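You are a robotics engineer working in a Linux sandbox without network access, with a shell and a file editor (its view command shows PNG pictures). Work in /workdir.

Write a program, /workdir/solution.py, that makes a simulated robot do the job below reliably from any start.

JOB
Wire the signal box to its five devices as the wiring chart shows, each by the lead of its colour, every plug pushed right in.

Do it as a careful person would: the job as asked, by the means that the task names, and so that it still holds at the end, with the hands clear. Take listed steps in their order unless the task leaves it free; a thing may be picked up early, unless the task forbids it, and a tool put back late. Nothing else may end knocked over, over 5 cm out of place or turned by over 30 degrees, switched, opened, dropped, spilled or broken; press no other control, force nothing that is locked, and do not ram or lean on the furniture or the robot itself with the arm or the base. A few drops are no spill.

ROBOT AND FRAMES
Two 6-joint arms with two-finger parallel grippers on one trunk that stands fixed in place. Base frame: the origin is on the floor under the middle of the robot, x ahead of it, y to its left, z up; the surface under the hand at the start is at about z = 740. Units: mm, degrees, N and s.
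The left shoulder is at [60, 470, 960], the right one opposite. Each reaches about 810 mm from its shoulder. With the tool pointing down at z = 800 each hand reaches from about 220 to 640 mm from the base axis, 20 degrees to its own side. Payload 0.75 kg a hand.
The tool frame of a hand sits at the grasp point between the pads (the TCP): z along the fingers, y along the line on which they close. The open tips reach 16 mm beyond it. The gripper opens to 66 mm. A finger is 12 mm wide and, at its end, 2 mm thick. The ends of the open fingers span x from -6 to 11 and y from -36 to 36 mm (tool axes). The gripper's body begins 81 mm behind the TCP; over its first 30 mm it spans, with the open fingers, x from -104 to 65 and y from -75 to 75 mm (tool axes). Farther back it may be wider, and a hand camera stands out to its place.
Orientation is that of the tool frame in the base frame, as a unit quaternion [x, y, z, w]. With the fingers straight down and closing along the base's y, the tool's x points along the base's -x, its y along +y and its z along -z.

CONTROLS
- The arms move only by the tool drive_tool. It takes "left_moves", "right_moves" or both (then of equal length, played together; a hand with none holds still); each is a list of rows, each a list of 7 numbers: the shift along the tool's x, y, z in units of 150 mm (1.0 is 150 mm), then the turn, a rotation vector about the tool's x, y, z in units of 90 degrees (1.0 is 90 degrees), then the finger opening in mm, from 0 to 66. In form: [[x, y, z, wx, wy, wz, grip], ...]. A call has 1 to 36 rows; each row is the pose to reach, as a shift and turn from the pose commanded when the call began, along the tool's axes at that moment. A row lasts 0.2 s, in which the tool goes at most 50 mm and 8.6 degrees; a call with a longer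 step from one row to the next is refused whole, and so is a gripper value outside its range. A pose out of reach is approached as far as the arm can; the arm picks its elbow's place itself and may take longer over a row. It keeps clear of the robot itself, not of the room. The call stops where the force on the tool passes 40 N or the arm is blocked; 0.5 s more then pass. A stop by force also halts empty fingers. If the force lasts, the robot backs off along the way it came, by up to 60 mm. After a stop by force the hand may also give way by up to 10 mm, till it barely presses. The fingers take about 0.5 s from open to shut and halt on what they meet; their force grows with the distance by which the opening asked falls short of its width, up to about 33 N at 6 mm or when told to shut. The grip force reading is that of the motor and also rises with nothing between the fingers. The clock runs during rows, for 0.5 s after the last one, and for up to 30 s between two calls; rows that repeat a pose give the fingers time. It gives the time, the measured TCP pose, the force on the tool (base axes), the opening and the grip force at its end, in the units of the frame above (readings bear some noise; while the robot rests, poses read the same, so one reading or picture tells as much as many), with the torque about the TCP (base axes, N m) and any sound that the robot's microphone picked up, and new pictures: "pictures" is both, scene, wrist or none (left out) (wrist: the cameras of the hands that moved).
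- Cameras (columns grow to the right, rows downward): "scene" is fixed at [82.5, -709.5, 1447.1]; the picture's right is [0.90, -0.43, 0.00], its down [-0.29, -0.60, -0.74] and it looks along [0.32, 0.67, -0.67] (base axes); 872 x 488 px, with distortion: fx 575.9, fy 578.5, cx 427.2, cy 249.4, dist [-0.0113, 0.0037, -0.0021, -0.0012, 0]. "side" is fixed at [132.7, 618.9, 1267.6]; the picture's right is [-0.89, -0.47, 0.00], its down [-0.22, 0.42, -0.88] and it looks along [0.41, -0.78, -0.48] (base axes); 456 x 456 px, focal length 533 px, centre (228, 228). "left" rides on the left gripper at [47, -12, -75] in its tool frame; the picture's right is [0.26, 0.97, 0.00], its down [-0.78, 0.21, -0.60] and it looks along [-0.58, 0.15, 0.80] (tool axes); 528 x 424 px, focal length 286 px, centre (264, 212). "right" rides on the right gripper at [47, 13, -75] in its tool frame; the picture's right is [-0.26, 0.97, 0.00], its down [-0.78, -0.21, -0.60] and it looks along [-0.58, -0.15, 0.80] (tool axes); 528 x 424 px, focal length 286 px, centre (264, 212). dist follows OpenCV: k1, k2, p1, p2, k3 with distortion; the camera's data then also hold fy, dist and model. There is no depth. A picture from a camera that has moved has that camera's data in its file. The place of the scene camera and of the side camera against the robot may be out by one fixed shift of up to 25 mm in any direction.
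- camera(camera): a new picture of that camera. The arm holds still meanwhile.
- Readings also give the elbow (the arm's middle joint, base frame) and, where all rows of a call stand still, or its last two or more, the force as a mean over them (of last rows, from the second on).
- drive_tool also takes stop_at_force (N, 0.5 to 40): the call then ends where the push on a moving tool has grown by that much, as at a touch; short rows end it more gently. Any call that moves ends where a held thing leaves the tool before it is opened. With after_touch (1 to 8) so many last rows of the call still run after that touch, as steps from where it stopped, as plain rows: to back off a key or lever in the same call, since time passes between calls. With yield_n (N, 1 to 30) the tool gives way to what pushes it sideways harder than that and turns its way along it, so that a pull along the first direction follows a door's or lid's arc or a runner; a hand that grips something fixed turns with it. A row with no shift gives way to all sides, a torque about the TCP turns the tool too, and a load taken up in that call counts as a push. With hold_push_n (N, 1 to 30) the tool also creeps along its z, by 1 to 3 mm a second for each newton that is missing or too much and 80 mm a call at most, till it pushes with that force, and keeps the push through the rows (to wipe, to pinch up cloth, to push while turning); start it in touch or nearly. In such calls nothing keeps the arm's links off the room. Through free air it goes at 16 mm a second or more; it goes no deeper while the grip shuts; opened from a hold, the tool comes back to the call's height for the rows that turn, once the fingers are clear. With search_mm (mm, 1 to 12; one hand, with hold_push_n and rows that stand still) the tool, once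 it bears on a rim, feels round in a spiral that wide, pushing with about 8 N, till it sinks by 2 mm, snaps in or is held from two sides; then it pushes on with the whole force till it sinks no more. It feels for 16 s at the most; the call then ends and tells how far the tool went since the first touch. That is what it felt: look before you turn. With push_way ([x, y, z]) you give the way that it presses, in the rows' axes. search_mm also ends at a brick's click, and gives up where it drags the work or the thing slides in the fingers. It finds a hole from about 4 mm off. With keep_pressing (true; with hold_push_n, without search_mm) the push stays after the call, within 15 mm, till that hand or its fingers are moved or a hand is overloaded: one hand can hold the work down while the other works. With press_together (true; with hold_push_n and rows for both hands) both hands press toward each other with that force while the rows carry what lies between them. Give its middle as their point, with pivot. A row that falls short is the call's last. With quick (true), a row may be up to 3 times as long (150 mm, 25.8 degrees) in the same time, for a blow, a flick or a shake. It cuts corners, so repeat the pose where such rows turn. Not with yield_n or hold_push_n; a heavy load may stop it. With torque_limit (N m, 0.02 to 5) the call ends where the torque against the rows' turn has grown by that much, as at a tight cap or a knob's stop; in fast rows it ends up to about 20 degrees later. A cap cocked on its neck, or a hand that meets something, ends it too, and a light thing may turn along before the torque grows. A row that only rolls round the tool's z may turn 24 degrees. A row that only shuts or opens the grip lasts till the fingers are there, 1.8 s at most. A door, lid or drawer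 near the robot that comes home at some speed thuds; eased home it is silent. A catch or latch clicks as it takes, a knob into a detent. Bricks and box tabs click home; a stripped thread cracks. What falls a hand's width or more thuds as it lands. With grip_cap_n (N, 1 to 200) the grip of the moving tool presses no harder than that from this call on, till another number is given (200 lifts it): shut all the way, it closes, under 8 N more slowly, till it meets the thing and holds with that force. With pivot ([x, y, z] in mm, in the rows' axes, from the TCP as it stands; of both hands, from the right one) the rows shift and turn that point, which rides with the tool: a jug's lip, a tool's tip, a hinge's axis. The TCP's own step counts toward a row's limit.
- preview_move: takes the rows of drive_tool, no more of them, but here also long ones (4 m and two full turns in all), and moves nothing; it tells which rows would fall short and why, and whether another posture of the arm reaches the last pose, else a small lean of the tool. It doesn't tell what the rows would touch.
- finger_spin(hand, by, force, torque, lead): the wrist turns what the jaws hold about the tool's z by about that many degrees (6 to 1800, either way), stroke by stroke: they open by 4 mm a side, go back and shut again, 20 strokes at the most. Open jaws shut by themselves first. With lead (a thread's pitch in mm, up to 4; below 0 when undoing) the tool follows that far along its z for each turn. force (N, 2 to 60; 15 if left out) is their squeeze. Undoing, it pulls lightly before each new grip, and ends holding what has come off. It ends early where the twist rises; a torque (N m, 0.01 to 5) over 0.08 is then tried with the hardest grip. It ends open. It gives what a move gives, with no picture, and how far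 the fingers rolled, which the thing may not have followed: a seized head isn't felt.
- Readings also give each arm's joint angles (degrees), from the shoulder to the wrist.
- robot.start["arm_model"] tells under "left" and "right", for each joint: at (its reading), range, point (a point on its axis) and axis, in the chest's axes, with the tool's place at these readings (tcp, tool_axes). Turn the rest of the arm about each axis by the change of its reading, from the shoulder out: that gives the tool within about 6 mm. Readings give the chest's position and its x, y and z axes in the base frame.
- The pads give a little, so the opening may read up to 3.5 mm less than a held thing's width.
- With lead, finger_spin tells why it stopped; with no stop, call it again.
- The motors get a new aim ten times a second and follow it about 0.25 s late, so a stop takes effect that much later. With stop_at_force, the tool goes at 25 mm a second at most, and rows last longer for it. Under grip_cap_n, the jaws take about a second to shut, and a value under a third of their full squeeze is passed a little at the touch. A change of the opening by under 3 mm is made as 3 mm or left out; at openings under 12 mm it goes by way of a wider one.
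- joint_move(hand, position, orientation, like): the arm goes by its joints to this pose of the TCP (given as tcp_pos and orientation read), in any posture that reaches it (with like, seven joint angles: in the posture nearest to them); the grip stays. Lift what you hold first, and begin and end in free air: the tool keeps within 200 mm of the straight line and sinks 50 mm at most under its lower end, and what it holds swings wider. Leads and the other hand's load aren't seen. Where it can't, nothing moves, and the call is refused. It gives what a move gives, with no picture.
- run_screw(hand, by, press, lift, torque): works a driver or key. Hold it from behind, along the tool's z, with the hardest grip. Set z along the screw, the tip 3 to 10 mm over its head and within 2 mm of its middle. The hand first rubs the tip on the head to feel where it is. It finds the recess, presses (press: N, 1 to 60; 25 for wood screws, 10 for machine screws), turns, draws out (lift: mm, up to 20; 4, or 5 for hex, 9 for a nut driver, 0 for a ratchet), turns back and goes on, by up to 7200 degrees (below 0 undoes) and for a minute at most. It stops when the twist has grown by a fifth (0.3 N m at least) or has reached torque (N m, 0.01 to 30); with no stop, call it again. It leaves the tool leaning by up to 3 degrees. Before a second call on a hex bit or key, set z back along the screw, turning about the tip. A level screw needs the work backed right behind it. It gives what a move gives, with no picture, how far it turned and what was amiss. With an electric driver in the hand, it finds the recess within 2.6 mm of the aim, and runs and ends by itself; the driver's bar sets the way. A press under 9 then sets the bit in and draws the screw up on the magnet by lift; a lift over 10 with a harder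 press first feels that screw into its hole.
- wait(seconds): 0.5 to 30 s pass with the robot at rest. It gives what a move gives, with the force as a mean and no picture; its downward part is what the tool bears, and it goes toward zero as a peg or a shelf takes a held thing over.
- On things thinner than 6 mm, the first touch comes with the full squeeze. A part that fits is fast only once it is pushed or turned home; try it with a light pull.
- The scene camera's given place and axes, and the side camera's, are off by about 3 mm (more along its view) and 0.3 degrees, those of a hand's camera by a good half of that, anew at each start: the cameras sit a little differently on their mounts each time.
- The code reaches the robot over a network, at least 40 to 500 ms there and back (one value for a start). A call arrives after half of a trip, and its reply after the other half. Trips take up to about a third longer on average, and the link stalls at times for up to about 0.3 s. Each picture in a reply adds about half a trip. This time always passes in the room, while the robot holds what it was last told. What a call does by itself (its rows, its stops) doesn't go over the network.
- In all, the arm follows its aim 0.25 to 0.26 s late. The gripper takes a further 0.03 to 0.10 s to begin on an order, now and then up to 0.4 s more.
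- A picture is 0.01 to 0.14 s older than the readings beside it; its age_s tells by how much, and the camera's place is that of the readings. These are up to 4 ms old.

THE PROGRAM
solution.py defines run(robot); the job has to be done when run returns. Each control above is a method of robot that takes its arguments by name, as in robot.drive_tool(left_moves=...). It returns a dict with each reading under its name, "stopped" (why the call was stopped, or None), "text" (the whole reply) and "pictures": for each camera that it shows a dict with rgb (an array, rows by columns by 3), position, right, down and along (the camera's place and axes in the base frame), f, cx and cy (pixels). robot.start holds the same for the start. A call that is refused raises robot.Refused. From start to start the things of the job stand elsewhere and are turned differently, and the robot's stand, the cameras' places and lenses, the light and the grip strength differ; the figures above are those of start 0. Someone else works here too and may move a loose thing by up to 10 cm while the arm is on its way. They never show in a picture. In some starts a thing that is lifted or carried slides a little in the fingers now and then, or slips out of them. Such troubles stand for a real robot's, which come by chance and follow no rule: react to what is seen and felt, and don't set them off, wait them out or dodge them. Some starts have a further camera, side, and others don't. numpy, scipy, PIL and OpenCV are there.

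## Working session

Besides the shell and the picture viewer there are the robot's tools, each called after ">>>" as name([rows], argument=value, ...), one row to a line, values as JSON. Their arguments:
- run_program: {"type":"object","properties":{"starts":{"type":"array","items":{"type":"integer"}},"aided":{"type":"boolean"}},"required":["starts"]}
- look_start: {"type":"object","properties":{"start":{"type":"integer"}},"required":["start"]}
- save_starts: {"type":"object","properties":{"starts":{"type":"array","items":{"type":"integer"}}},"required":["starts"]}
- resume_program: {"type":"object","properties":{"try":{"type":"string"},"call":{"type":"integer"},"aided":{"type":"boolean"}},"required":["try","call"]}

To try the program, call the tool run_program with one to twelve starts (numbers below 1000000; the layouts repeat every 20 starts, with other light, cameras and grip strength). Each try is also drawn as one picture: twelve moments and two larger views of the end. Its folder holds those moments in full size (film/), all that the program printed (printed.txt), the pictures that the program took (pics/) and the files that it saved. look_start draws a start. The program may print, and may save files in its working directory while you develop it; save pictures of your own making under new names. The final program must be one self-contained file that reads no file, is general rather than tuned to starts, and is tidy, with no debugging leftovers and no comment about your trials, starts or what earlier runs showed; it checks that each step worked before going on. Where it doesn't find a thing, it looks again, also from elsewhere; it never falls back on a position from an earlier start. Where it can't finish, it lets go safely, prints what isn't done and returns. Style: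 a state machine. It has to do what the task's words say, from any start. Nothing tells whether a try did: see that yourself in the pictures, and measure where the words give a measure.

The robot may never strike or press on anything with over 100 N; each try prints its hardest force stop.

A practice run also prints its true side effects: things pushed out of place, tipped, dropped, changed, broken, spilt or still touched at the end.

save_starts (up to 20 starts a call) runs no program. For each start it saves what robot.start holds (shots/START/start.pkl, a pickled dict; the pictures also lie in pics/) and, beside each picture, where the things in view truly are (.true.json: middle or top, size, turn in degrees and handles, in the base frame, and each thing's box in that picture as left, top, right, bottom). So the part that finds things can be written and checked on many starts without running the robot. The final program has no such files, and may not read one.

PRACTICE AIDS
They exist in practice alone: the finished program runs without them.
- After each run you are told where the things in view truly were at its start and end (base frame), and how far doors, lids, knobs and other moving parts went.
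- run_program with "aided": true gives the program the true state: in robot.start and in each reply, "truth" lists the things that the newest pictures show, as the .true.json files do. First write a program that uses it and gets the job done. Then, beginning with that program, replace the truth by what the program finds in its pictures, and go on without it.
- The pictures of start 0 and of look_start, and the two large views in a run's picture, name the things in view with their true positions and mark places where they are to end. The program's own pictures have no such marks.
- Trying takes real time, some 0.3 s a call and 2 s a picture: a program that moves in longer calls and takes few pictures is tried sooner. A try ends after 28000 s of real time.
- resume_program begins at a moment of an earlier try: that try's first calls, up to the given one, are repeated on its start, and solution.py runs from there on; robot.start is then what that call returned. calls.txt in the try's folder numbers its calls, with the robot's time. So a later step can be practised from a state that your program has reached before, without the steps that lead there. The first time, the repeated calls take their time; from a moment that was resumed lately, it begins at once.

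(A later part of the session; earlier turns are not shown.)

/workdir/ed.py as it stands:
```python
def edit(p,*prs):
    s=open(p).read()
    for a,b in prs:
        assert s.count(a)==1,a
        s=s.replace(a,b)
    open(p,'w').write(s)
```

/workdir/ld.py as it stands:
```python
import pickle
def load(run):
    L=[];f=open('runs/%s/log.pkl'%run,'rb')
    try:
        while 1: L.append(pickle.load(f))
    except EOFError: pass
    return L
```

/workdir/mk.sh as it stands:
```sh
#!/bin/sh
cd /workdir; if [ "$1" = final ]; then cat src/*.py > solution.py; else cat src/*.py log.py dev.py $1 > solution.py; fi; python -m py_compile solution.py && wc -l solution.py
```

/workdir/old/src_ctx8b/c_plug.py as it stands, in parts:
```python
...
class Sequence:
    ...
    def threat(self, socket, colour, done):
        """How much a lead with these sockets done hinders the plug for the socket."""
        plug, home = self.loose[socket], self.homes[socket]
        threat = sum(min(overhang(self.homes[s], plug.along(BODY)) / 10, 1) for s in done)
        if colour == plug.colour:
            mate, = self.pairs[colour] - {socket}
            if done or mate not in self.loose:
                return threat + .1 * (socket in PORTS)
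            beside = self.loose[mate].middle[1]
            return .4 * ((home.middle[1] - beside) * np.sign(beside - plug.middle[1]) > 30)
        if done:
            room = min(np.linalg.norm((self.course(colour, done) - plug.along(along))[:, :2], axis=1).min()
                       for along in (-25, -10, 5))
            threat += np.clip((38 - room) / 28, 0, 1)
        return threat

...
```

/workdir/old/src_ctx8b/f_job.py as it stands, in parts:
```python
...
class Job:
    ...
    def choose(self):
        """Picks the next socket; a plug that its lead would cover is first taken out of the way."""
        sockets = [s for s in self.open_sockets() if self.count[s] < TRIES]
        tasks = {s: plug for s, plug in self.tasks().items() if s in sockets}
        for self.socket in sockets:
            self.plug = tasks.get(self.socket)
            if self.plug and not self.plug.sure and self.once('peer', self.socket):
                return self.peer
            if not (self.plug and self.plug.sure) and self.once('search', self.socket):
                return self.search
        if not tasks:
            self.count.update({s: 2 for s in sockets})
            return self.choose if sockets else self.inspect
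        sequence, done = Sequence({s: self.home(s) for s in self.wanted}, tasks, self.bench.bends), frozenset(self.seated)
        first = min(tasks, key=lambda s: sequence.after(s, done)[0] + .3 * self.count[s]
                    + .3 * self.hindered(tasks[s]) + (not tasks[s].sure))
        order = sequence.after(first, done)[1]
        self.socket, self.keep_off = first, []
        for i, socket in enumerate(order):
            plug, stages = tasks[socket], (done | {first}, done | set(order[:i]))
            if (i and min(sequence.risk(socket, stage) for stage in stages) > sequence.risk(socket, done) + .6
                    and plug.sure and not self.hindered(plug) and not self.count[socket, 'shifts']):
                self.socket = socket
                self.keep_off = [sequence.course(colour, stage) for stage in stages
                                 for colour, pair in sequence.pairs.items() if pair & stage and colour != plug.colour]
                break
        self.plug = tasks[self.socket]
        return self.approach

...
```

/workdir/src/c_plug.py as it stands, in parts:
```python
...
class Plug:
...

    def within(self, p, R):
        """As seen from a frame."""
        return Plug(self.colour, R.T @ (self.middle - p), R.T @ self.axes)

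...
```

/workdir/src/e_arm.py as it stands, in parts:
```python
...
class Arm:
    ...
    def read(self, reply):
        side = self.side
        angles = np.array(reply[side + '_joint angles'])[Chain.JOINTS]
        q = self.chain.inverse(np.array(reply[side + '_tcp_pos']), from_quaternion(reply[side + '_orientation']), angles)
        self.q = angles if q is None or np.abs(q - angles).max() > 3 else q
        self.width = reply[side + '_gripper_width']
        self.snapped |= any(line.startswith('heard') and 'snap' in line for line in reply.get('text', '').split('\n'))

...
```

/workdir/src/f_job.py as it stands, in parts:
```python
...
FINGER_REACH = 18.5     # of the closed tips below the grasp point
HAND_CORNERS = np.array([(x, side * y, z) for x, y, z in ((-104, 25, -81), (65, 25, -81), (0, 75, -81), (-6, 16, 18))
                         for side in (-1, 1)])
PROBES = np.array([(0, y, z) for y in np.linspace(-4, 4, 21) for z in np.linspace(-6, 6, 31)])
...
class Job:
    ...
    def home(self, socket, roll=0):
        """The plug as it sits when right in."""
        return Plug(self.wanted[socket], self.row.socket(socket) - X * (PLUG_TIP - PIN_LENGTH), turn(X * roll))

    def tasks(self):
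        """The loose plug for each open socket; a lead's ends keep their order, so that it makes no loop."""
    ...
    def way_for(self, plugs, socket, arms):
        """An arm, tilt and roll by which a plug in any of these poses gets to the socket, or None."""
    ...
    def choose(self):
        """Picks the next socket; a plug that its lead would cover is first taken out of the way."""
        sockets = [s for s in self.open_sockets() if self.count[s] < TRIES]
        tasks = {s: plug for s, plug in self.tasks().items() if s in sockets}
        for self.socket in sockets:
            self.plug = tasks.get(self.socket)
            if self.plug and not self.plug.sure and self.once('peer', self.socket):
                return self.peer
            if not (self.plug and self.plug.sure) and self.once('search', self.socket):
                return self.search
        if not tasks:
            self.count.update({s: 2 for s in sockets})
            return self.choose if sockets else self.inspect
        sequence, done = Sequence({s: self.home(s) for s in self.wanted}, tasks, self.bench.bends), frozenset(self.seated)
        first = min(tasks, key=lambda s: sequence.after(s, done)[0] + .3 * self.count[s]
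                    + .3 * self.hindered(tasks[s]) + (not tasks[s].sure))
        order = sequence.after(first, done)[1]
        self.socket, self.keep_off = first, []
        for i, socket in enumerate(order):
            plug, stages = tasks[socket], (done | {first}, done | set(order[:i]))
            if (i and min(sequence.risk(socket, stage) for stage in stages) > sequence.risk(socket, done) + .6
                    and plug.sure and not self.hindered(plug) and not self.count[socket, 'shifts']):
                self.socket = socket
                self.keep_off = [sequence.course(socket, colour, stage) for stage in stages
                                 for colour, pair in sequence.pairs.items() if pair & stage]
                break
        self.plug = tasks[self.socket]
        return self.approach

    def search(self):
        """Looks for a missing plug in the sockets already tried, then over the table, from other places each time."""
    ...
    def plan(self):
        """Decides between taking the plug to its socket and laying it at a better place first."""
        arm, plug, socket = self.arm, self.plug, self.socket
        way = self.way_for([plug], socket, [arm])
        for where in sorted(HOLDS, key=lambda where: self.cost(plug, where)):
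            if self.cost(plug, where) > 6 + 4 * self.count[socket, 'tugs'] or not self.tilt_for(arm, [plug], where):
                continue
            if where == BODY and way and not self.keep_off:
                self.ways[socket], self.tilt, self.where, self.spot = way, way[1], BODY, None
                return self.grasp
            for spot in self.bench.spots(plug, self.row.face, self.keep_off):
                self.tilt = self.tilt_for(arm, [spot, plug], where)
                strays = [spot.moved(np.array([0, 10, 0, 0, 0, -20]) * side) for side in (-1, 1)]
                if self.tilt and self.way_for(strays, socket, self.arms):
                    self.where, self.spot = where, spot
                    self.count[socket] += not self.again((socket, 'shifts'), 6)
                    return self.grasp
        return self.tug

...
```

>>> run_program(starts=[200,202,222,203,209,213,217,219,201,208,205,220], aided=true)

```text
start 200: the program ran to its end; ended at 548 s after 342 calls; force stops 0; side effects: none; picture: runs/026_start200/film.png
truly, at the start (base frame, mm): green lead middle [378.0, 210.0, 743.0]; green plug middle [511.0, 233.0, 748.0], turned -94.0 degrees; green plug middle [506.0, 168.0, 748.0], turned -94.0 degrees; yellow lead middle [345.0, 32.0, 743.0]; yellow plug middle [479.0, 43.0, 748.0], turned -100.0 degrees; yellow plug middle [468.0, -22.0, 748.0], turned -100.0 degrees; blue lead middle [311.0, -230.0, 746.0]; blue plug middle [444.0, -255.0, 748.0], turned -113.0 degrees; blue plug middle [416.0, -314.0, 748.0], turned -113.0 degrees; orange lead middle [316.0, -207.0, 744.0]; orange plug middle [421.0, -122.0, 748.0], turned -65.0 degrees; orange plug middle [449.0, -186.0, 748.0], turned -64.0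 degrees; red lead middle [367.0, -372.0, 743.0]; red plug middle [500.0, -392.0, 748.0], turned -113.0 degrees; red plug middle [475.0, -453.0, 748.0], turned -113.0 degrees
truly, at the end (base frame, mm): green lead middle [406.0, 12.0, 763.0]; green plug middle [533.0, 60.0, 782.0], turned -90.0 degrees; green plug middle [533.0, -40.0, 782.0], turned -90.0 degrees; yellow lead middle [425.0, 10.0, 759.0]; yellow plug middle [533.0, 150.0, 782.0], turned -90.0 degrees; yellow plug middle [533.0, -119.0, 782.0], turned -92.0 degrees; blue lead middle [435.0, -210.0, 772.0]; blue plug middle [533.0, -80.0, 782.0], turned -90.0 degrees; blue plug middle [533.0, -290.0, 782.0], turned -90.0 degrees; orange lead middle [419.0, -271.0, 774.0]; orange plug middle [533.0, -365.0, 782.0], turned -91.0 degrees; orange plug middle [533.0, -200.0, 782.0], turned -9.0 degrees; red lead middle [427.0, -303.0, 761.0]; red plug middle [533.0, -160.0, 782.0], turned -90.0 degrees; red plug middle [533.0, -440.0, 782.0], turned -90.0 degrees
END 10 343 calls

start 202: the program ran to its end; ended at 903 s after 563 calls; force stops 4, the hardest at 42 N; side effects: none; picture: runs/026_start202/film.png
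truly, at the start (base frame, mm): green lead middle [290.0, 190.0, 743.0]; green plug middle [422.0, 167.0, 748.0], turned -114.0 degrees; green plug middle [396.0, 107.0, 748.0], turned -114.0 degrees; yellow lead middle [351.0, 26.0, 743.0]; yellow plug middle [476.0, 75.0, 748.0], turned -83.0 degrees; yellow plug middle [484.0, 9.0, 748.0], turned -83.0 degrees; blue lead middle [360.0, -271.0, 744.0]; blue plug middle [490.0, -245.0, 748.0], turned -93.0 degrees; blue plug middle [491.0, -302.0, 748.0], turned -90.0 degrees; orange lead middle [352.0, -210.0, 744.0]; orange plug middle [462.0, -132.0, 748.0], turned -68.0 degrees; orange plug middle [484.0, -192.0, 748.0], turned -69.0 degrees; red lead middle [370.0, -457.0, 743.0]; red plug middle [498.0, -417.0, 748.0], turned -87.0 degrees; red plug middle [502.0, -483.0, 748.0], turned -87.0 degrees
truly, at the end (base frame, mm): green lead middle [406.0, 8.0, 762.0]; green plug middle [533.0, 60.0, 782.0], turned -89.0 degrees; green plug middle [533.0, -40.0, 782.0], turned -90.0 degrees; yellow lead middle [425.0, 15.0, 760.0]; yellow plug middle [533.0, 150.0, 782.0], turned -90.0 degrees; yellow plug middle [533.0, -120.0, 782.0], turned -89.0 degrees; blue lead middle [443.0, -214.0, 773.0]; blue plug middle [533.0, -290.0, 782.0], turned 115.0 degrees; blue plug middle [533.0, -80.0, 782.0], turned -89.0 degrees; orange lead middle [420.0, -259.0, 763.0]; orange plug middle [533.0, -200.0, 782.0], turned -90.0 degrees; orange plug middle [533.0, -365.0, 782.0], turned -91.0 degrees; red lead middle [427.0, -294.0, 761.0]; red plug middle [533.0, -160.0, 782.0], turned -89.0 degrees; red plug middle [533.0, -440.0, 782.0], turned -91.0 degrees
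END 10 564 calls

start 222: the program ran to its end; ended at 926 s after 526 calls; force stops 3, the hardest at 40 N; side effects: none; picture: runs/026_start222/film.png
truly, at the start (base frame, mm): green lead middle [290.0, 190.0, 743.0]; green plug middle [422.0, 167.0, 748.0], turned -114.0 degrees; green plug middle [396.0, 107.0, 748.0], turned -114.0 degrees; yellow lead middle [351.0, 26.0, 743.0]; yellow plug middle [476.0, 75.0, 748.0], turned -83.0 degrees; yellow plug middle [484.0, 9.0, 748.0], turned -83.0 degrees; blue lead middle [360.0, -271.0, 744.0]; blue plug middle [490.0, -245.0, 748.0], turned -93.0 degrees; blue plug middle [491.0, -302.0, 748.0], turned -90.0 degrees; orange lead middle [352.0, -210.0, 744.0]; orange plug middle [462.0, -132.0, 748.0], turned -68.0 degrees; orange plug middle [484.0, -192.0, 748.0], turned -69.0 degrees; red lead middle [370.0, -457.0, 743.0]; red plug middle [498.0, -417.0, 748.0], turned -87.0 degrees; red plug middle [502.0, -483.0, 748.0], turned -87.0 degrees; wiring chart middle [762.0, -119.0, 908.0], turned -92.0 degrees
truly, at the end (base frame, mm): green lead middle [406.0, 8.0, 762.0]; green plug middle [533.0, 60.0, 782.0], turned -90.0 degrees; green plug middle [533.0, -40.0, 782.0], turned -88.0 degrees; yellow lead middle [425.0, 16.0, 760.0]; yellow plug middle [533.0, 150.0, 782.0], turned -91.0 degrees; yellow plug middle [533.0, -120.0, 782.0], turned -90.0 degrees; blue lead middle [442.0, -223.0, 777.0]; blue plug middle [533.0, -81.0, 782.0], turned 116.0 degrees; blue plug middle [533.0, -290.0, 782.0], turned -90.0 degrees; orange lead middle [441.0, -252.0, 771.0]; orange plug middle [533.0, -200.0, 782.0], turned -90.0 degrees; orange plug middle [533.0, -365.0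, 782.0], turned -90.0 degrees; red lead middle [425.0, -301.0, 760.0]; red plug middle [533.0, -160.0, 782.0], turned -90.0 degrees; red plug middle [533.0, -440.0, 782.0], turned -90.0 degrees
END 10 527 calls

start 203: the program ran to its end; ended at 566 s after 340 calls; force stops 0; side effects: none; picture: runs/026_start203/film.png
truly, at the start (base frame, mm): green lead middle [364.0, 185.0, 743.0]; green plug middle [488.0, 236.0, 748.0], turned -82.0 degrees; green plug middle [498.0, 170.0, 748.0], turned -82.0 degrees; yellow lead middle [324.0, 50.0, 743.0]; yellow plug middle [456.0, 79.0, 748.0], turned -92.0 degrees; yellow plug middle [454.0, 13.0, 748.0], turned -92.0 degrees; blue lead middle [380.0, -265.0, 744.0]; blue plug middle [498.0, -240.0, 748.0], turned -101.0 degrees; blue plug middle [521.0, -303.0, 748.0], turned -96.0 degrees; orange lead middle [327.0, -198.0, 743.0]; orange plug middle [433.0, -113.0, 748.0], turned -64.0 degrees; orange plug middle [456.0, -170.0, 748.0], turned -67.0 degrees; red lead middle [353.0, -456.0, 743.0]; red plug middle [481.0, -416.0, 748.0], turned -87.0 degrees; red plug middle [485.0, -482.0, 748.0], turned -87.0 degrees; wiring chart middle [753.0, -106.0, 908.0], turned -89.0 degrees
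truly, at the end (base frame, mm): green lead middle [406.0, 9.0, 762.0]; green plug middle [533.0, 60.0, 782.0], turned -90.0 degrees; green plug middle [533.0, -40.0, 782.0], turned -91.0 degrees; yellow lead middle [425.0, 14.0, 763.0]; yellow plug middle [533.0, 150.0, 782.0], turned -90.0 degrees; yellow plug middle [533.0, -120.0, 782.0], turned -90.0 degrees; blue lead middle [427.0, -206.0, 762.0]; blue plug middle [533.0, -80.0, 782.0], turned -89.0 degrees; blue plug middle [533.0, -290.0, 783.0], turned -91.0 degrees; orange lead middle [409.0, -281.0, 761.0]; orange plug middle [533.0, -200.0, 782.0], turned -90.0 degrees; orange plug middle [533.0, -365.0, 782.0], turned -90.0 degrees; red lead middle [429.0, -286.0, 766.0]; red plug middle [533.0, -160.0, 782.0], turned -90.0 degrees; red plug middle [533.0, -440.0, 782.0], turned -90.0 degrees
END 10 341 calls

start 209: the program ran to its end; ended at 543 s after 334 calls; force stops 0; side effects: none; picture: runs/026_start209/film.png
truly, at the start (base frame, mm): green lead middle [344.0, 171.0, 743.0]; green plug middle [478.0, 177.0, 748.0], turned -102.0 degrees; green plug middle [465.0, 112.0, 748.0], turned -102.0 degrees; yellow lead middle [277.0, 34.0, 743.0]; yellow plug middle [410.0, 15.0, 748.0], turned -112.0 degrees; yellow plug middle [385.0, -46.0, 748.0], turned -112.0 degrees; blue lead middle [319.0, -295.0, 743.0]; blue plug middle [408.0, -195.0, 748.0], turned -56.0 degrees; blue plug middle [445.0, -249.0, 748.0], turned -56.0 degrees; orange lead middle [387.0, -71.0, 743.0]; orange plug middle [509.0, -6.0, 748.0], turned -103.0 degrees; orange plug middle [494.0, -70.0, 748.0], turned -103.0 degrees; red lead middle [364.0, -408.0, 743.0]; red plug middle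 [473.0, -330.0, 748.0], turned -69.0 degrees; red plug middle [497.0, -392.0, 748.0], turned -69.0 degrees; wiring chart middle [768.0, -139.0, 908.0], turned -83.0 degrees
truly, at the end (base frame, mm): green lead middle [406.0, 7.0, 759.0]; green plug middle [533.0, 60.0, 782.0], turned -91.0 degrees; green plug middle [533.0, -39.0, 782.0], turned -92.0 degrees; yellow lead middle [425.0, 14.0, 760.0]; yellow plug middle [533.0, 150.0, 781.0], turned -90.0 degrees; yellow plug middle [533.0, -120.0, 782.0], turned -90.0 degrees; blue lead middle [414.0, -187.0, 761.0]; blue plug middle [533.0, -80.0, 782.0], turned -90.0 degrees; blue plug middle [533.0, -290.0, 782.0], turned -90.0 degrees; orange lead middle [420.0, -311.0, 763.0]; orange plug middle [533.0, -200.0, 782.0], turned -90.0 degrees; orange plug middle [533.0, -365.0, 782.0], turned -90.0 degrees; red lead middle [427.0, -299.0, 762.0]; red plug middle [533.0, -160.0, 782.0], turned -90.0 degrees; red plug middle [533.0, -440.0, 782.0], turned -90.0 degrees
END 10 335 calls

start 213: the program ran to its end; ended at 853 s after 526 calls; force stops 0; side effects: none; picture: runs/026_start213/film.png
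truly, at the start (base frame, mm): green lead middle [325.0, 119.0, 744.0]; green plug middle [444.0, 180.0, 748.0], turned -76.0 degrees; green plug middle [461.0, 116.0, 748.0], turned -79.0 degrees; yellow lead middle [283.0, 49.0, 744.0]; yellow plug middle [413.0, 12.0, 748.0], turned -119.0 degrees; yellow plug middle [380.0, -45.0, 748.0], turned -121.0 degrees; blue lead middle [303.0, -255.0, 743.0]; blue plug middle [433.0, -220.0, 748.0], turned -89.0 degrees; blue plug middle [434.0, -286.0, 748.0], turned -89.0 degrees; orange lead middle [349.0, -91.0, 743.0]; orange plug middle [484.0, -85.0, 748.0], turned -102.0 degrees; orange plug middle [470.0, -150.0, 748.0], turned -102.0 degrees; red lead middle [365.0, -467.0, 743.0]; red plug middle [462.0, -373.0, 748.0], turned -60.0 degrees; red plug middle [495.0, -431.0, 748.0], turned -60.0 degrees
truly, at the end (base frame, mm): green lead middle [409.0, 2.0, 776.0]; green plug middle [533.0, 60.0, 782.0], turned 30.0 degrees; green plug middle [533.0, -40.0, 782.0], turned 89.0 degrees; yellow lead middle [430.0, 24.0, 773.0]; yellow plug middle [533.0, -120.0, 782.0], turned -90.0 degrees; yellow plug middle [533.0, 150.0, 782.0], turned -89.0 degrees; blue lead middle [414.0, -183.0, 763.0]; blue plug middle [533.0, -80.0, 783.0], turned -90.0 degrees; blue plug middle [533.0, -290.0, 782.0], turned -91.0 degrees; orange lead middle [453.0, -213.0, 772.0]; orange plug middle [533.0, -200.0, 782.0], turned -90.0 degrees; orange plug middle [533.0, -365.0, 782.0], turned -91.0 degrees; red lead middle [427.0, -299.0, 762.0]; red plug middle [533.0, -160.0, 782.0], turned -90.0 degrees; red plug middle [533.0, -440.0, 782.0], turned -90.0 degrees
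END 10 527 calls

start 217: the program ran to its end; ended at 1228 s after 605 calls; force stops 1, the hardest at 40 N; side effects: none; picture: runs/026_start217/film.png
truly, at the start (base frame, mm): green lead middle [365.0, 115.0, 745.0]; green plug middle [457.0, 196.0, 748.0], turned -66.0 degrees; green plug middle [496.0, 167.0, 748.0], turned -58.0 degrees; yellow lead middle [280.0, 48.0, 745.0]; yellow plug middle [400.0, 4.0, 748.0], turned -130.0 degrees; yellow plug middle [373.0, -57.0, 748.0], turned -123.0 degrees; blue lead middle [315.0, -215.0, 743.0]; blue plug middle [450.0, -209.0, 748.0], turned -101.0 degrees; blue plug middle [437.0, -273.0, 748.0], turned -101.0 degrees; orange lead middle [362.0, 37.0, 743.0]; orange plug middle [492.0, 2.0, 748.0], turned -124.0 degrees; orange plug middle [458.0, -57.0, 748.0], turned -117.0 degrees; red lead middle [294.0, -377.0, 743.0]; red plug middle [429.0, -377.0, 748.0], turned -104.0 degrees; red plug middle [413.0, -441.0, 748.0], turned -104.0 degrees
truly, at the end (base frame, mm): green lead middle [420.0, 47.0, 760.0]; green plug middle [533.0, 60.0, 782.0], turned -89.0 degrees; green plug middle [533.0, -39.0, 782.0], turned -93.0 degrees; yellow lead middle [463.0, 28.0, 775.0]; yellow plug middle [533.0, 150.0, 782.0], turned -91.0 degrees; yellow plug middle [533.0, -120.0, 782.0], turned -91.0 degrees; blue lead middle [430.0, -182.0, 763.0]; blue plug middle [533.0, -80.0, 782.0], turned -91.0 degrees; blue plug middle [533.0, -290.0, 782.0], turned -90.0 degrees; orange lead middle [434.0, -230.0, 764.0]; orange plug middle [533.0, -200.0, 782.0], turned -89.0 degrees; orange plug middle [533.0, -365.0, 782.0], turned -90.0 degrees; red lead middle [428.0, -304.0,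 761.0]; red plug middle [533.0, -160.0, 782.0], turned -90.0 degrees; red plug middle [533.0, -441.0, 782.0], turned -88.0 degrees
END 10 606 calls

start 219: the program ran to its end; ended at 730 s after 408 calls; force stops 0; side effects: none; picture: runs/026_start219/film.png
truly, at the start (base frame, mm): green lead middle [271.0, -7.0, 743.0]; green plug middle [368.0, 86.0, 748.0], turned -60.0 degrees; green plug middle [401.0, 28.0, 748.0], turned -60.0 degrees; yellow lead middle [377.0, 102.0, 747.0]; yellow plug middle [505.0, 63.0, 748.0], turned -126.0 degrees; yellow plug middle [467.0, 9.0, 748.0], turned -126.0 degrees; blue lead middle [324.0, -283.0, 743.0]; blue plug middle [429.0, -200.0, 748.0], turned -66.0 degrees; blue plug middle [456.0, -260.0, 748.0], turned -69.0 degrees; orange lead middle [302.0, -131.0, 743.0]; orange plug middle [430.0, -90.0, 748.0], turned -86.0 degrees; orange plug middle [434.0, -155.0, 748.0], turned -86.0 degrees; red lead middle [285.0, -323.0, 745.0]; red plug middle [414.0, -360.0, 748.0], turned -120.0 degrees; red plug middle [382.0, -417.0, 748.0], turned -119.0 degrees; wiring chart middle [757.0, -105.0, 908.0], turned -89.0 degrees
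truly, at the end (base frame, mm): green lead middle [406.0, 6.0, 760.0]; green plug middle [533.0, 60.0, 782.0], turned -90.0 degrees; green plug middle [533.0, -40.0, 782.0], turned -90.0 degrees; yellow lead middle [425.0, 9.0, 769.0]; yellow plug middle [533.0, 150.0, 782.0], turned -90.0 degrees; yellow plug middle [533.0, -120.0, 782.0], turned -90.0 degrees; blue lead middle [414.0, -184.0, 760.0]; blue plug middle [533.0, -80.0, 782.0], turned -90.0 degrees; blue plug middle [533.0, -290.0, 782.0], turned -90.0 degrees; orange lead middle [409.0, -284.0, 762.0]; orange plug middle [533.0, -200.0, 782.0], turned -91.0 degrees; orange plug middle [533.0, -365.0, 782.0], turned -90.0 degrees; red lead middle [426.0, -300.0, 766.0]; red plug middle [533.0, -160.0, 782.0], turned -90.0 degrees; red plug middle [533.0, -440.0, 782.0], turned -90.0 degrees
END 10 409 calls

start 201: the program ran to its end; ended at 848 s after 537 calls; force stops 2, the hardest at 40 N; side effects: none; picture: runs/026_start201/film.png
truly, at the start (base frame, mm): green lead middle [291.0, 161.0, 743.0]; green plug middle [425.0, 168.0, 748.0], turned -101.0 degrees; green plug middle [412.0, 103.0, 748.0], turned -101.0 degrees; yellow lead middle [343.0, 80.0, 743.0]; yellow plug middle [481.0, 72.0, 748.0], turned -115.0 degrees; yellow plug middle [453.0, 13.0, 748.0], turned -115.0 degrees; blue lead middle [354.0, -278.0, 743.0]; blue plug middle [487.0, -263.0, 748.0], turned -97.0 degrees; blue plug middle [479.0, -328.0, 748.0], turned -97.0 degrees; orange lead middle [335.0, -155.0, 743.0]; orange plug middle [433.0, -63.0, 748.0], turned -61.0 degrees; orange plug middle [465.0, -121.0, 748.0], turned -61.0 degrees; red lead middle [322.0, -398.0, 743.0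]; red plug middle [454.0, -371.0, 748.0], turned -93.0 degrees; red plug middle [451.0, -437.0, 748.0], turned -93.0 degrees; wiring chart middle [747.0, -142.0, 908.0], turned -93.0 degrees
truly, at the end (base frame, mm): green lead middle [406.0, 11.0, 762.0]; green plug middle [533.0, 60.0, 782.0], turned -90.0 degrees; green plug middle [533.0, -40.0, 783.0], turned -90.0 degrees; yellow lead middle [425.0, 9.0, 763.0]; yellow plug middle [533.0, 150.0, 782.0], turned -89.0 degrees; yellow plug middle [533.0, -120.0, 782.0], turned -91.0 degrees; blue lead middle [431.0, -215.0, 761.0]; blue plug middle [533.0, -80.0, 782.0], turned -90.0 degrees; blue plug middle [533.0, -290.0, 782.0], turned -91.0 degrees; orange lead middle [415.0, -259.0, 761.0]; orange plug middle [533.0, -200.0, 782.0], turned -90.0 degrees; orange plug middle [533.0, -365.0, 782.0], turned -91.0 degrees; red lead middle [429.0, -286.0, 763.0]; red plug middle [533.0, -160.0, 782.0], turned -91.0 degrees; red plug middle [533.0, -440.0, 782.0], turned -91.0 degrees
END 10 538 calls

start 208: the program ran to its end; ended at 829 s after 406 calls; force stops 0; side effects: none; picture: runs/026_start208/film.png
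truly, at the start (base frame, mm): green lead middle [273.0, 16.0, 743.0]; green plug middle [393.0, 76.0, 748.0], turned -78.0 degrees; green plug middle [407.0, 12.0, 748.0], turned -78.0 degrees; yellow lead middle [372.0, -32.0, 744.0]; yellow plug middle [475.0, 51.0, 748.0], turned -64.0 degrees; yellow plug middle [504.0, -9.0, 748.0], turned -64.0 degrees; blue lead middle [350.0, -351.0, 743.0]; blue plug middle [433.0, -245.0, 748.0], turned -55.0 degrees; blue plug middle [473.0, -297.0, 748.0], turned -52.0 degrees; orange lead middle [353.0, -162.0, 743.0]; orange plug middle [451.0, -70.0, 748.0], turned -61.0 degrees; orange plug middle [483.0, -127.0, 748.0], turned -61.0 degrees; red lead middle [275.0, -386.0, 745.0]; red plug middle [397.0, -326.0, 748.0], turned -75.0 degrees; red plug middle [408.0, -388.0, 748.0], turned -78.0 degrees
truly, at the end (base frame, mm): green lead middle [407.0, 3.0, 760.0]; green plug middle [533.0, 60.0, 782.0], turned -90.0 degrees; green plug middle [533.0, -40.0, 782.0], turned -90.0 degrees; yellow lead middle [423.0, 16.0, 762.0]; yellow plug middle [533.0, 150.0, 782.0], turned -89.0 degrees; yellow plug middle [533.0, -120.0, 782.0], turned -90.0 degrees; blue lead middle [414.0, -187.0, 762.0]; blue plug middle [534.0, -80.0, 782.0], turned -90.0 degrees; blue plug middle [534.0, -290.0, 782.0], turned -90.0 degrees; orange lead middle [410.0, -278.0, 760.0]; orange plug middle [534.0, -200.0, 782.0], turned -90.0 degrees; orange plug middle [534.0, -365.0, 782.0], turned -90.0 degrees; red lead middle [427.0, -300.0, 760.0]; red plug middle [533.0, -160.0, 781.0], turned -89.0 degrees; red plug middle [534.0, -440.0, 782.0], turned -90.0 degrees
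END 10 407 calls

start 205: the program ran to its end; ended at 724 s after 390 calls; force stops 1, the hardest at 40 N; side effects: none; picture: runs/026_start205/film.png
truly, at the start (base frame, mm): green lead middle [277.0, 116.0, 743.0]; green plug middle [410.0, 143.0, 748.0], turned -94.0 degrees; green plug middle [404.0, 77.0, 748.0], turned -95.0 degrees; yellow lead middle [360.0, 77.0, 744.0]; yellow plug middle [490.0, 45.0, 748.0], turned -119.0 degrees; yellow plug middle [459.0, -13.0, 748.0], turned -119.0 degrees; blue lead middle [269.0, -227.0, 743.0]; blue plug middle [395.0, -180.0, 748.0], turned -85.0 degrees; blue plug middle [403.0, -245.0, 748.0], turned -83.0 degrees; orange lead middle [369.0, -161.0, 743.0]; orange plug middle [461.0, -143.0, 748.0], turned -55.0 degrees; orange plug middle [499.0, -197.0, 748.0], turned -56.0 degrees; red lead middle [316.0, -391.0, 743.0]; red plug middle [431.0, -320.0, 748.0], turned -73.0 degrees; red plug middle [451.0, -383.0, 748.0], turned -73.0 degrees
truly, at the end (base frame, mm): green lead middle [407.0, 4.0, 761.0]; green plug middle [533.0, 60.0, 783.0], turned -90.0 degrees; green plug middle [533.0, -40.0, 782.0], turned -90.0 degrees; yellow lead middle [425.0, 16.0, 763.0]; yellow plug middle [533.0, 150.0, 782.0], turned -90.0 degrees; yellow plug middle [533.0, -120.0, 782.0], turned -90.0 degrees; blue lead middle [415.0, -195.0, 762.0]; blue plug middle [533.0, -80.0, 782.0], turned -89.0 degrees; blue plug middle [533.0, -290.0, 782.0], turned -90.0 degrees; orange lead middle [437.0, -228.0, 768.0]; orange plug middle [533.0, -200.0, 782.0], turned -90.0 degrees; orange plug middle [533.0, -365.0, 782.0], turned -90.0 degrees; red lead middle [426.0, -298.0, 764.0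]; red plug middle [533.0, -160.0, 782.0], turned -90.0 degrees; red plug middle [533.0, -440.0, 782.0], turned -90.0 degrees
END 10 391 calls

start 220: the program ran to its end; ended at 825 s after 436 calls; force stops 0; side effects: none; picture: runs/026_start220/film.png
truly, at the start (base frame, mm): green lead middle [378.0, 210.0, 743.0]; green plug middle [511.0, 233.0, 748.0], turned -94.0 degrees; green plug middle [506.0, 168.0, 748.0], turned -94.0 degrees; yellow lead middle [345.0, 32.0, 743.0]; yellow plug middle [479.0, 43.0, 748.0], turned -100.0 degrees; yellow plug middle [468.0, -22.0, 748.0], turned -100.0 degrees; blue lead middle [311.0, -230.0, 746.0]; blue plug middle [444.0, -255.0, 748.0], turned -113.0 degrees; blue plug middle [416.0, -314.0, 748.0], turned -113.0 degrees; orange lead middle [316.0, -207.0, 744.0]; orange plug middle [421.0, -122.0, 748.0], turned -65.0 degrees; orange plug middle [449.0, -186.0, 748.0], turned -64.0 degrees; red lead middle [367.0, -372.0, 743.0]; red plug middle [500.0, -392.0, 748.0], turned -113.0 degrees; red plug middle [475.0, -453.0, 748.0], turned -113.0 degrees; wiring chart middle [764.0, -114.0, 908.0], turned -93.0 degrees
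truly, at the end (base frame, mm): green lead middle [405.0, 11.0, 763.0]; green plug middle [533.0, 60.0, 782.0], turned -90.0 degrees; green plug middle [533.0, -39.0, 782.0], turned -93.0 degrees; yellow lead middle [448.0, -26.0, 771.0]; yellow plug middle [533.0, 149.0, 782.0], turned -86.0 degrees; yellow plug middle [533.0, -120.0, 782.0], turned -89.0 degrees; blue lead middle [431.0, -189.0, 764.0]; blue plug middle [533.0, -80.0, 782.0], turned -89.0 degrees; blue plug middle [533.0, -290.0, 782.0], turned -90.0 degrees; orange lead middle [449.0, -223.0, 774.0]; orange plug middle [533.0, -364.0, 782.0], turned -93.0 degrees; orange plug middle [533.0, -200.0, 782.0], turned -90.0 degrees; red lead middle [426.0, -299.0, 761.0]; red plug middle [533.0, -160.0, 782.0], turned -89.0 degrees; red plug middle [533.0, -440.0, 782.0], turned -91.0 degrees
END 10 437 calls
```

```bash
cd /workdir; for s in 202 222 200 220 203; do echo "== $s"; grep -E 'approach .*> (plan|tug)|plan  .*spot|TROUBLE|put_aside +[0-9]|tug  |search +[0-9]|gap .*None|inspect +[0-9]' runs/026_start$s/states.txt | sed -E 's/ +[0-9.]+s >/ >/; s/ +/ /g; s/own [0-9.]+//; s/approach [0-9]c > plan//' | cut -c1-120 | awk '/inspect/{n++; if(n>1) next} {print}'; done
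```

```text
== 202
 9 r  orange->LAMP [ 481 -192] 21  pinch [ 0 0 1 0]
 34 r  orange->5 [ 458 -133] 45  pinch [ 0 0 0 0]
 61 r  red->4 [ 497 -418] 3  pinch [ 0 0 1 0]
 89 r  red->STOP [ 485 -456] -51  pinch [ 0 0 1 0]
115 r  yellow->3 [ 482 8] 7  pinch [ 0 0 3 0]
142 l  green->1 [ 396 106] -23  pinch [ 0 0 0 0]
169 l  yellow->DOOR [ 478 75] 33  pinch [ 0 0 3 0]
196 l  green->CHUCK [ 430 166] 52  pinch [ 0 0 0 0]
222 r  blue->2 [ 528 -273] 42  pinch [ 5 42 0 100]
226 grasp TROUBLE Trouble('the right arm was stopped in row 3 (right hand): the force on the tool passed its limit at 40
232 r  blue->2 [ 528 -273] 42  pinch [ 6 41 0 100]
237 grasp TROUBLE Trouble('the right arm was stopped in row 1 (right hand): the force on the tool passed its limit at 40
243 r  blue->2 [ 528 -272] 42  pinch [ 4 38 0 100]
247 grasp TROUBLE Trouble('the right arm was stopped in row 3 (right hand): the force on the tool passed its limit at 40
253 r  blue->2 [ 528 -273] 42  pinch [ 4 39 0 100]
253 r plan 0c > tug 
265 r tug 12c > let_go at [ 468.2 -341.9 748. ] w 5.0
270 r  blue->2 [ 509 -352] -0  pinch [ 0 5 2 50]
270 r plan 0c > grasp tilt 13 where -31.0 spot [ 460. -310.] 19
282 r  blue->AIR [ 468 -363] -3  pinch [ 14 91 9 119]
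309 r  blue->2 [ 507 -365] -32  pinch [ 8 143 0 188]
309 r plan 0c > tug 
321 r tug 12c > let_go at [ 419.4 -295.5 748. ] w 4.3
325 let_go TROUBLE Trouble('the right arm was stopped in row 4 (right hand): the force on the tool passed its limit at 4
331 r  blue->2 [ 463 -320] -28  pinch [ 6 91 0 96]
357 r inspect 1c > regrasp 
 gap LAMP None
 gap LAMP None
372 r search 2c > choose 
373 r  orange->LAMP [ 440 -292] -97  pinch [ 14 75 29 56]
 gap AIR None
403 r  blue->AIR [ 483 -448] -84  CROSSED pinch [ 16 0 108 0]
403 r plan 0c > grasp tilt 20 where -45.0 spot [ 380. -410.] -34
423 r  blue->AIR [ 360 -400] -83  pinch [ 0 0 0 0]
== 222
 9 r  orange->LAMP [ 483 -190] 22  pinch [ 0 0 0 0]
 55 r  orange->5 [ 460 -131] 45  pinch [ 0 0 0 0]
 83 r  red->4 [ 498 -416] 3  pinch [ 0 0 3 0]
110 r  red->STOP [ 487 -453] -50  pinch [ 0 0 0 0]
136 r  yellow->3 [ 483 9] 7  pinch [ 0 0 0 0]
147 r  blue->2 [ 523 -282] 49  pinch [ 0 46 0 75]
158 r  yellow->3 [ 483 9] 7  pinch [ 0 0 0 0]
201 l  green->1 [ 397 107] -23  pinch [ 0 0 0 0]
227 l  yellow->DOOR [ 477 75] 35  pinch [ 0 0 3 0]
253 l  green->CHUCK [ 427 168] 52  pinch [ 0 0 0 0]
281 r  blue->2 [ 526 -282] 43  pinch [ 5 46 0 99]
286 grasp TROUBLE Trouble('the right arm was stopped in row 3 (right hand): the force on the tool passed its limit at 40
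292 r  blue->2 [ 527 -279] 46  pinch [ 0 27 0 99]
296 grasp TROUBLE Trouble('the right arm was stopped in row 3 (right hand): the force on the tool passed its limit at 40
302 r  blue->2 [ 527 -279] 46  pinch [ 0 27 0 99]
302 r plan 0c > tug 
314 r tug 12c > let_go at [ 433.4 -368.3 748. ] w 3.5
319 r  blue->2 [ 527 -299] 43  pinch [ 0 0 0 0]
319 r plan 0c > grasp tilt 20 where -31.0 spot [ 460. -260.] 34
337 r  blue->2 [ 468 -244] 56  pinch [ 0 0 0 0]
364 r  blue->AIR [ 523 -377] -0  pinch [ 0 0 30 0]
364 r plan 0c > grasp tilt 20 where -45.0 spot [ 460. -460.] -34
384 r  blue->AIR [ 459 -456] -44  pinch [ 0 0 0 0]
411 r inspect 1c > regrasp 
== 200
 9 r  orange->LAMP [ 451 -185] 26  AHEAD pinch [ 0 0 0 0]
 9 r plan 0c > grasp tilt 20 where -9.5 spot [ 380. -100.] 34
 26 r choose 0c > search 2
 27 r search 1c > choose 
 28 r  yellow->3 [470 -21] -10  pinch [ 0 0 0 0]
 57 l  green->1 [ 508 167] -4  pinch [ 0 0 1 0]
 83 l  yellow->DOOR [ 483 43] 26  pinch [ 0 0 0 0]
110 l  green->CHUCK [ 483 179] 48  pinch [ 0 8 0 8]
137 r  blue->2 [ 420 -270] -52  pinch [ 0 0 0 0]
166 r  red->4 [ 502 -392] -24  pinch [ 0 0 0 0]
195 r  blue->AIR [ 417 -313] -51  pinch [ 0 0 0 0]
221 r  red->STOP [ 467 -432] -60  pinch [ 0 0 0 0]
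248 r  orange->LAMP [ 440 -112] -1  pinch [ 14 69 8 63]
277 r  orange->5 [408 -34] 59  CROSSED pinch [ 3 65 74 0]
316 l inspect 11c > regrasp 
== 220
 9 r  orange->LAMP [ 452 -183] 26  AHEAD pinch [ 0 0 1 0]
 9 r plan 0c > grasp tilt 20 where -9.5 spot [ 380. -100.] 34
 27 r  yellow->3 [470 -19] -10  pinch [ 0 0 2 0]
 56 l  green->1 [ 508 168] -4  pinch [ 0 0 2 0]
 84 r  blue->2 [ 425 -264] -25  pinch [ 0 0 0 0]
111 r  red->4 [ 502 -392] -23  pinch [ 0 0 0 0]
137 r  blue->AIR [ 418 -314] -44  pinch [ 0 0 0 0]
164 r  red->STOP [ 467 -432] -59  pinch [ 0 0 0 0]
191 r search 2c > choose 
192 r  orange->LAMP [ 496 -103] -2  pinch [ 5 63 0 77]
192 r plan 0c > tug 
204 r tug 12c > let_go at [ 342.6 -139. 748. ] w 2.8
212 l  yellow->DOOR [ 484 44] 28  pinch [ 0 0 1 0]
240 r  orange->5 [420 -43] 58  CROSSED pinch [ 50 5 0 0]
240 r plan 0c > grasp tilt 20 where -31.0 spot [ 460. 40.] 34
261 l  green->CHUCK [ 492 202] 49  pinch [ 0 0 0 0]
291 r  orange->5 [ 460 42] 45  pinch [ 0 0 4 0]
318 r  orange->LAMP [480 -48] 29  pinch [ 0 0 11 35]
344 r inspect 1c > regrasp 
== 203
 10 r  orange->LAMP [ 451 -169] 23  pinch [ 0 0 0 0]
 37 r  red->4 [ 475 -415] 3  pinch [ 0 0 0 0]
 65 r  red->STOP [ 474 -471] -55  pinch [ 0 0 0 0]
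 91 r  orange->5 [ 424 -114] 55  AHEAD pinch [ 0 0 0 0]
 91 r plan 0c > grasp tilt 20 where -9.5 spot [400. -80.] 34
109 r  blue->2 [ 502 -235] 1  pinch [ 0 0 0 0]
138 r  orange->5 [393 -78] 73  pinch [ 0 0 0 0]
165 r  yellow->3 [ 447 14] -2  pinch [ 0 0 0 0]
194 l  green->1 [ 493 170] 9  pinch [ 0 0 3 0]
221 l  yellow->DOOR [ 452 81] 39  pinch [ 0 1 2 0]
247 l  green->CHUCK [ 470 209] 53  pinch [ 0 0 0 0]
274 r  blue->AIR [ 516 -303] 6  pinch [ 0 0 0 0]
274 r plan 0c > grasp tilt 20 where -31.0 spot [ 450. -260.] 31
292 r  blue->AIR [ 454 -267] 33  pinch [ 0 0 0 0]
337 l inspect 11c > None 
```

```bash
cd /workdir; cat > pa.py <<'E'
import glob,re,sys,numpy as np
from ld import load
Y={'DOOR':150,'CHUCK':60,'1':-40,'2':-80,'3':-120,'4':-160,'5':-200,'AIR':-290,'LAMP':-365,'STOP':-440}
n=0
for d in sorted(sum((glob.glob('runs/%s*/states.txt'%r) for r in sys.argv[1:]),[])):
    S=open(d).read().split('\n');L=None
    for k,l in enumerate(S):
        m=re.search(r'approach .*> plan  (\w+)->(\w+)',l)
        if m: col,s=m.groups()
        if re.search(r' aim .*> feel',l): n+=1
        if re.search(r' aim .*> put_aside',l):
            L=L or load(d[5:-11]);i=int(l.split()[0])
            P=[x for x in L[i][2].get('truth',[]) if x['name']==col+' plug']
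            P=sorted(P,key=lambda x:np.linalg.norm(np.array(x['centre'])-(497,Y[s],782)))[:1]
            print(d[5:-11],i,col,s,re.search(r'(\d+)c',l).group(0),l[l.index('held'):],[( (np.array(x['centre'])-(497,Y[s],782)).tolist(),x['yaw'],x['tilt']) for x in P])
print(n)
E
python pa.py 020 022 023 025 026; grep -h TROUBLE runs/02[0-6]_*/states.txt | sed -E 's/^ *[0-9]+ //; s/(left|right)//g; s/row [0-9]+//; s/at [0-9]+ N.*//' | cut -c1-120 | sort | uniq -c
```

```text
020_start33 334 green CHUCK 2c held [-8.6 -0.  17.7] [ 0.  0.  0.] [([-1.0, 1.0, -1.0], -89.0, 89)]
020_start33 380 green CHUCK 2c held [-5.4 -0.1 18.5] [ 0.  0.  0.] [([0.0, -1.0, -3.0], -90.0, 88)]
020_start41 185 green 1 2c held [-13.2   1.4  18.2] [ 0.  -7.8  0.9] [([1.0, -3.0, 4.0], -91.0, 95)]
020_start43 99 orange LAMP 2c held [-15.8  -0.3  16.7] [ 0.  -8.9 -2.1] [([7.0, -1.0, 1.0], -92.0, 98)]
022_start50 63 blue 2 3c held [-5.7 -2.1 11.1] [ -0.  -20.4  -5.5] [([-15.0, 0.0, 4.0], -91.0, 159)]
022_start53 350 green CHUCK 2c held [-12.6  -0.3  20.8] [ -0.  -20.1   0.6] [([1.0, 0.0, 7.0], 90.0, 111)]
022_start53 390 green CHUCK 2c held [-5.8 -0.  22.3] [ 0.  0.  0.] [([8.0, -2.0, -1.0], 90.0, 87)]
023_start49 236 orange 5 2c held [-2.5 -0.  23.8] [ 0.  0.  0.] [([1.0, 1.0, -1.0], -90.0, 90)]
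023_start55 349 yellow DOOR 2c held [-7.1 -0.  18. ] [ 0.  0.  0.] [([12.0, 0.0, 1.0], -86.0, 90)]
023_start57 161 orange 5 2c held [-12.6  -0.   13.4] [ 0.  0.  0.] [([4.0, 0.0, 6.0], -91.0, 124)]
023_start57 320 yellow 3 2c held [-10.1   0.1  13.1] [ 0.  0.  0.] [([-4.0, 0.0, 3.0], -91.0, 80)]
023_start73 328 green 1 2c held [-7.8  0.  21.8] [ 0.  0.  0.] [([4.0, 5.0, 0.0], -89.0, 89)]
023_start73 450 yellow DOOR 2c held [-10.4  -0.1  15.4] [ 0.  0.  0.] [([-1.0, 1.0, 4.0], -90.0, 73)]
023_start73 487 yellow DOOR 3c held [-13.6   2.3  17.2] [ 0.  12.2 -1.2] [([-25.0, -1.0, 0.0], -89.0, 62)]
023_start79 370 green CHUCK 2c held [-10.3   1.7  15.7] [  0.  -11.8   0.2] [([-2.0, 0.0, 1.0], -90.0, 101)]
479
      4 aim TROUBLE Trouble('the  arm was stopped in  ( hand): the force on the tool passed its limit 
      6 grasp TROUBLE Trouble('the  arm was stopped in  ( hand): the force on the tool passed its limit 
      1 grasp TROUBLE Trouble('the plug has slipped out')
      1 lay_down TROUBLE Trouble('the  arm was stopped in  ( hand): the arm was blocked; the commanded pose is now the measured 
      1 lay_down TROUBLE Trouble('the  arm was stopped in  ( hand): the held thing  the tool; the commanded pose is now the meas
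     61 let_go TROUBLE Trouble('a place is out of reach')
      2 let_go TROUBLE Trouble('the  arm was stopped in  ( hand): the force on the tool passed its limit 
      1 put_aside TROUBLE Trouble('the  arm was stopped in  ( hand): the force on the tool passed its limit 
```

```bash
cd /workdir; cp old/src_ctx8b/c_plug.py src/c_plug.py; python - <<'E'
from ed import edit
edit('src/c_plug.py',
('''    def within(self, p, R):''','''    def room(self, course):
        """How far its body lies from a lead's course, seen from above."""
        return min(np.linalg.norm((course - self.along(along))[:, :2], axis=1).min() for along in (-25, -10, 5))

    def within(self, p, R):'''),
('''            room = min(np.linalg.norm((self.course(colour, done) - plug.along(along))[:, :2], axis=1).min()
                       for along in (-25, -10, 5))
            threat += np.clip((38 - room) / 28, 0, 1)
''','''            threat += np.clip((38 - plug.room(self.course(colour, done))) / 28, 0, 1)
'''))
edit('src/f_job.py',
('''                self.keep_off = [sequence.course(socket, colour, stage) for stage in stages
                                 for colour, pair in sequence.pairs.items() if pair & stage]
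                break
        self.plug = tasks[self.socket]
''','''                self.keep_off = [sequence.course(colour, stage) for stage in stages
                                 for colour, pair in sequence.pairs.items() if pair & stage and colour != plug.colour]
                break
        self.plug = tasks[self.socket]
'''),
('''        way = self.way_for([plug], socket, [arm])
        for where in sorted''','''        way = self.way_for([plug], socket, [arm])
        for mate in (self.home(s) for s in self.seated if self.wanted[s] == plug.colour):
            course = np.linspace(mate.middle, mate.along(-130), 20)
            if plug.room(course) < 20 and not self.count[socket, 'shifts']:     # the fingers would catch its own lead
                self.keep_off.append(course)
        for where in sorted'''),
('''HAND_CORNERS = np.array([(x, side * y, z) for x, y, z in ((-104, 25, -81), (65, 25, -81), (0, 75, -81), (-6, 16, 18))
                         for side in (-1, 1)])''','''HAND_CORNERS = np.array([(x, side * y, z) for side in (-1, 1)
                         for x, y, z in ((-104, 25, -81), (65, 25, -81), (0, 75, -81), (-12, 48, -55), (-6, 16, 18))])'''))
E
diff old/src_ctx8b/f_job.py src/f_job.py; ./mk.sh
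```

```text
12,13c12,13
< HAND_CORNERS = np.array([(x, side * y, z) for x, y, z in ((-104, 25, -81), (65, 25, -81), (0, 75, -81), (-6, 16, 18))
<                          for side in (-1, 1)])
---
> HAND_CORNERS = np.array([(x, side * y, z) for side in (-1, 1)
>                          for x, y, z in ((-104, 25, -81), (65, 25, -81), (0, 75, -81), (-12, 48, -55), (-6, 16, 18))])
16c16
< TRIES = 10
---
> TRIES = 24              # for each socket
193c193
<             self.seated[socket] = gap
---
>             self.seated[socket], self.count[socket, 'pushes'] = gap, 0
199a200,203
>     def doubt_seated(self):
>         """Has every seated plug pushed home again at the end, as a lead may have been pulled."""
>         self.seated = dict.fromkeys(self.seated, -np.inf)
> 
341a346,349
>         for mate in (self.home(s) for s in self.seated if self.wanted[s] == plug.colour):
>             course = np.linspace(mate.middle, mate.along(-130), 20)
>             if plug.room(course) < 20 and not self.count[socket, 'shifts']:     # the fingers would catch its own lead
>                 self.keep_off.append(course)
393a402
>                         self.doubt_seated()
525a535
>         self.doubt_seated()
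536c546
<         if not self.again('inspect', 15):
---
>         if not self.again('inspect', 40):
538c548,549
<         for socket in sorted(self.seated, key=lambda s: self.row.socket(s)[1], reverse=self.arm is self.arms[0]):
---
>         side = np.sign(self.arm.chain.points[1, 1])
>         for socket in sorted(self.seated, key=lambda s: (self.seated[s] > -np.inf, -side * self.row.socket(s)[1])):
1536 solution.py
```

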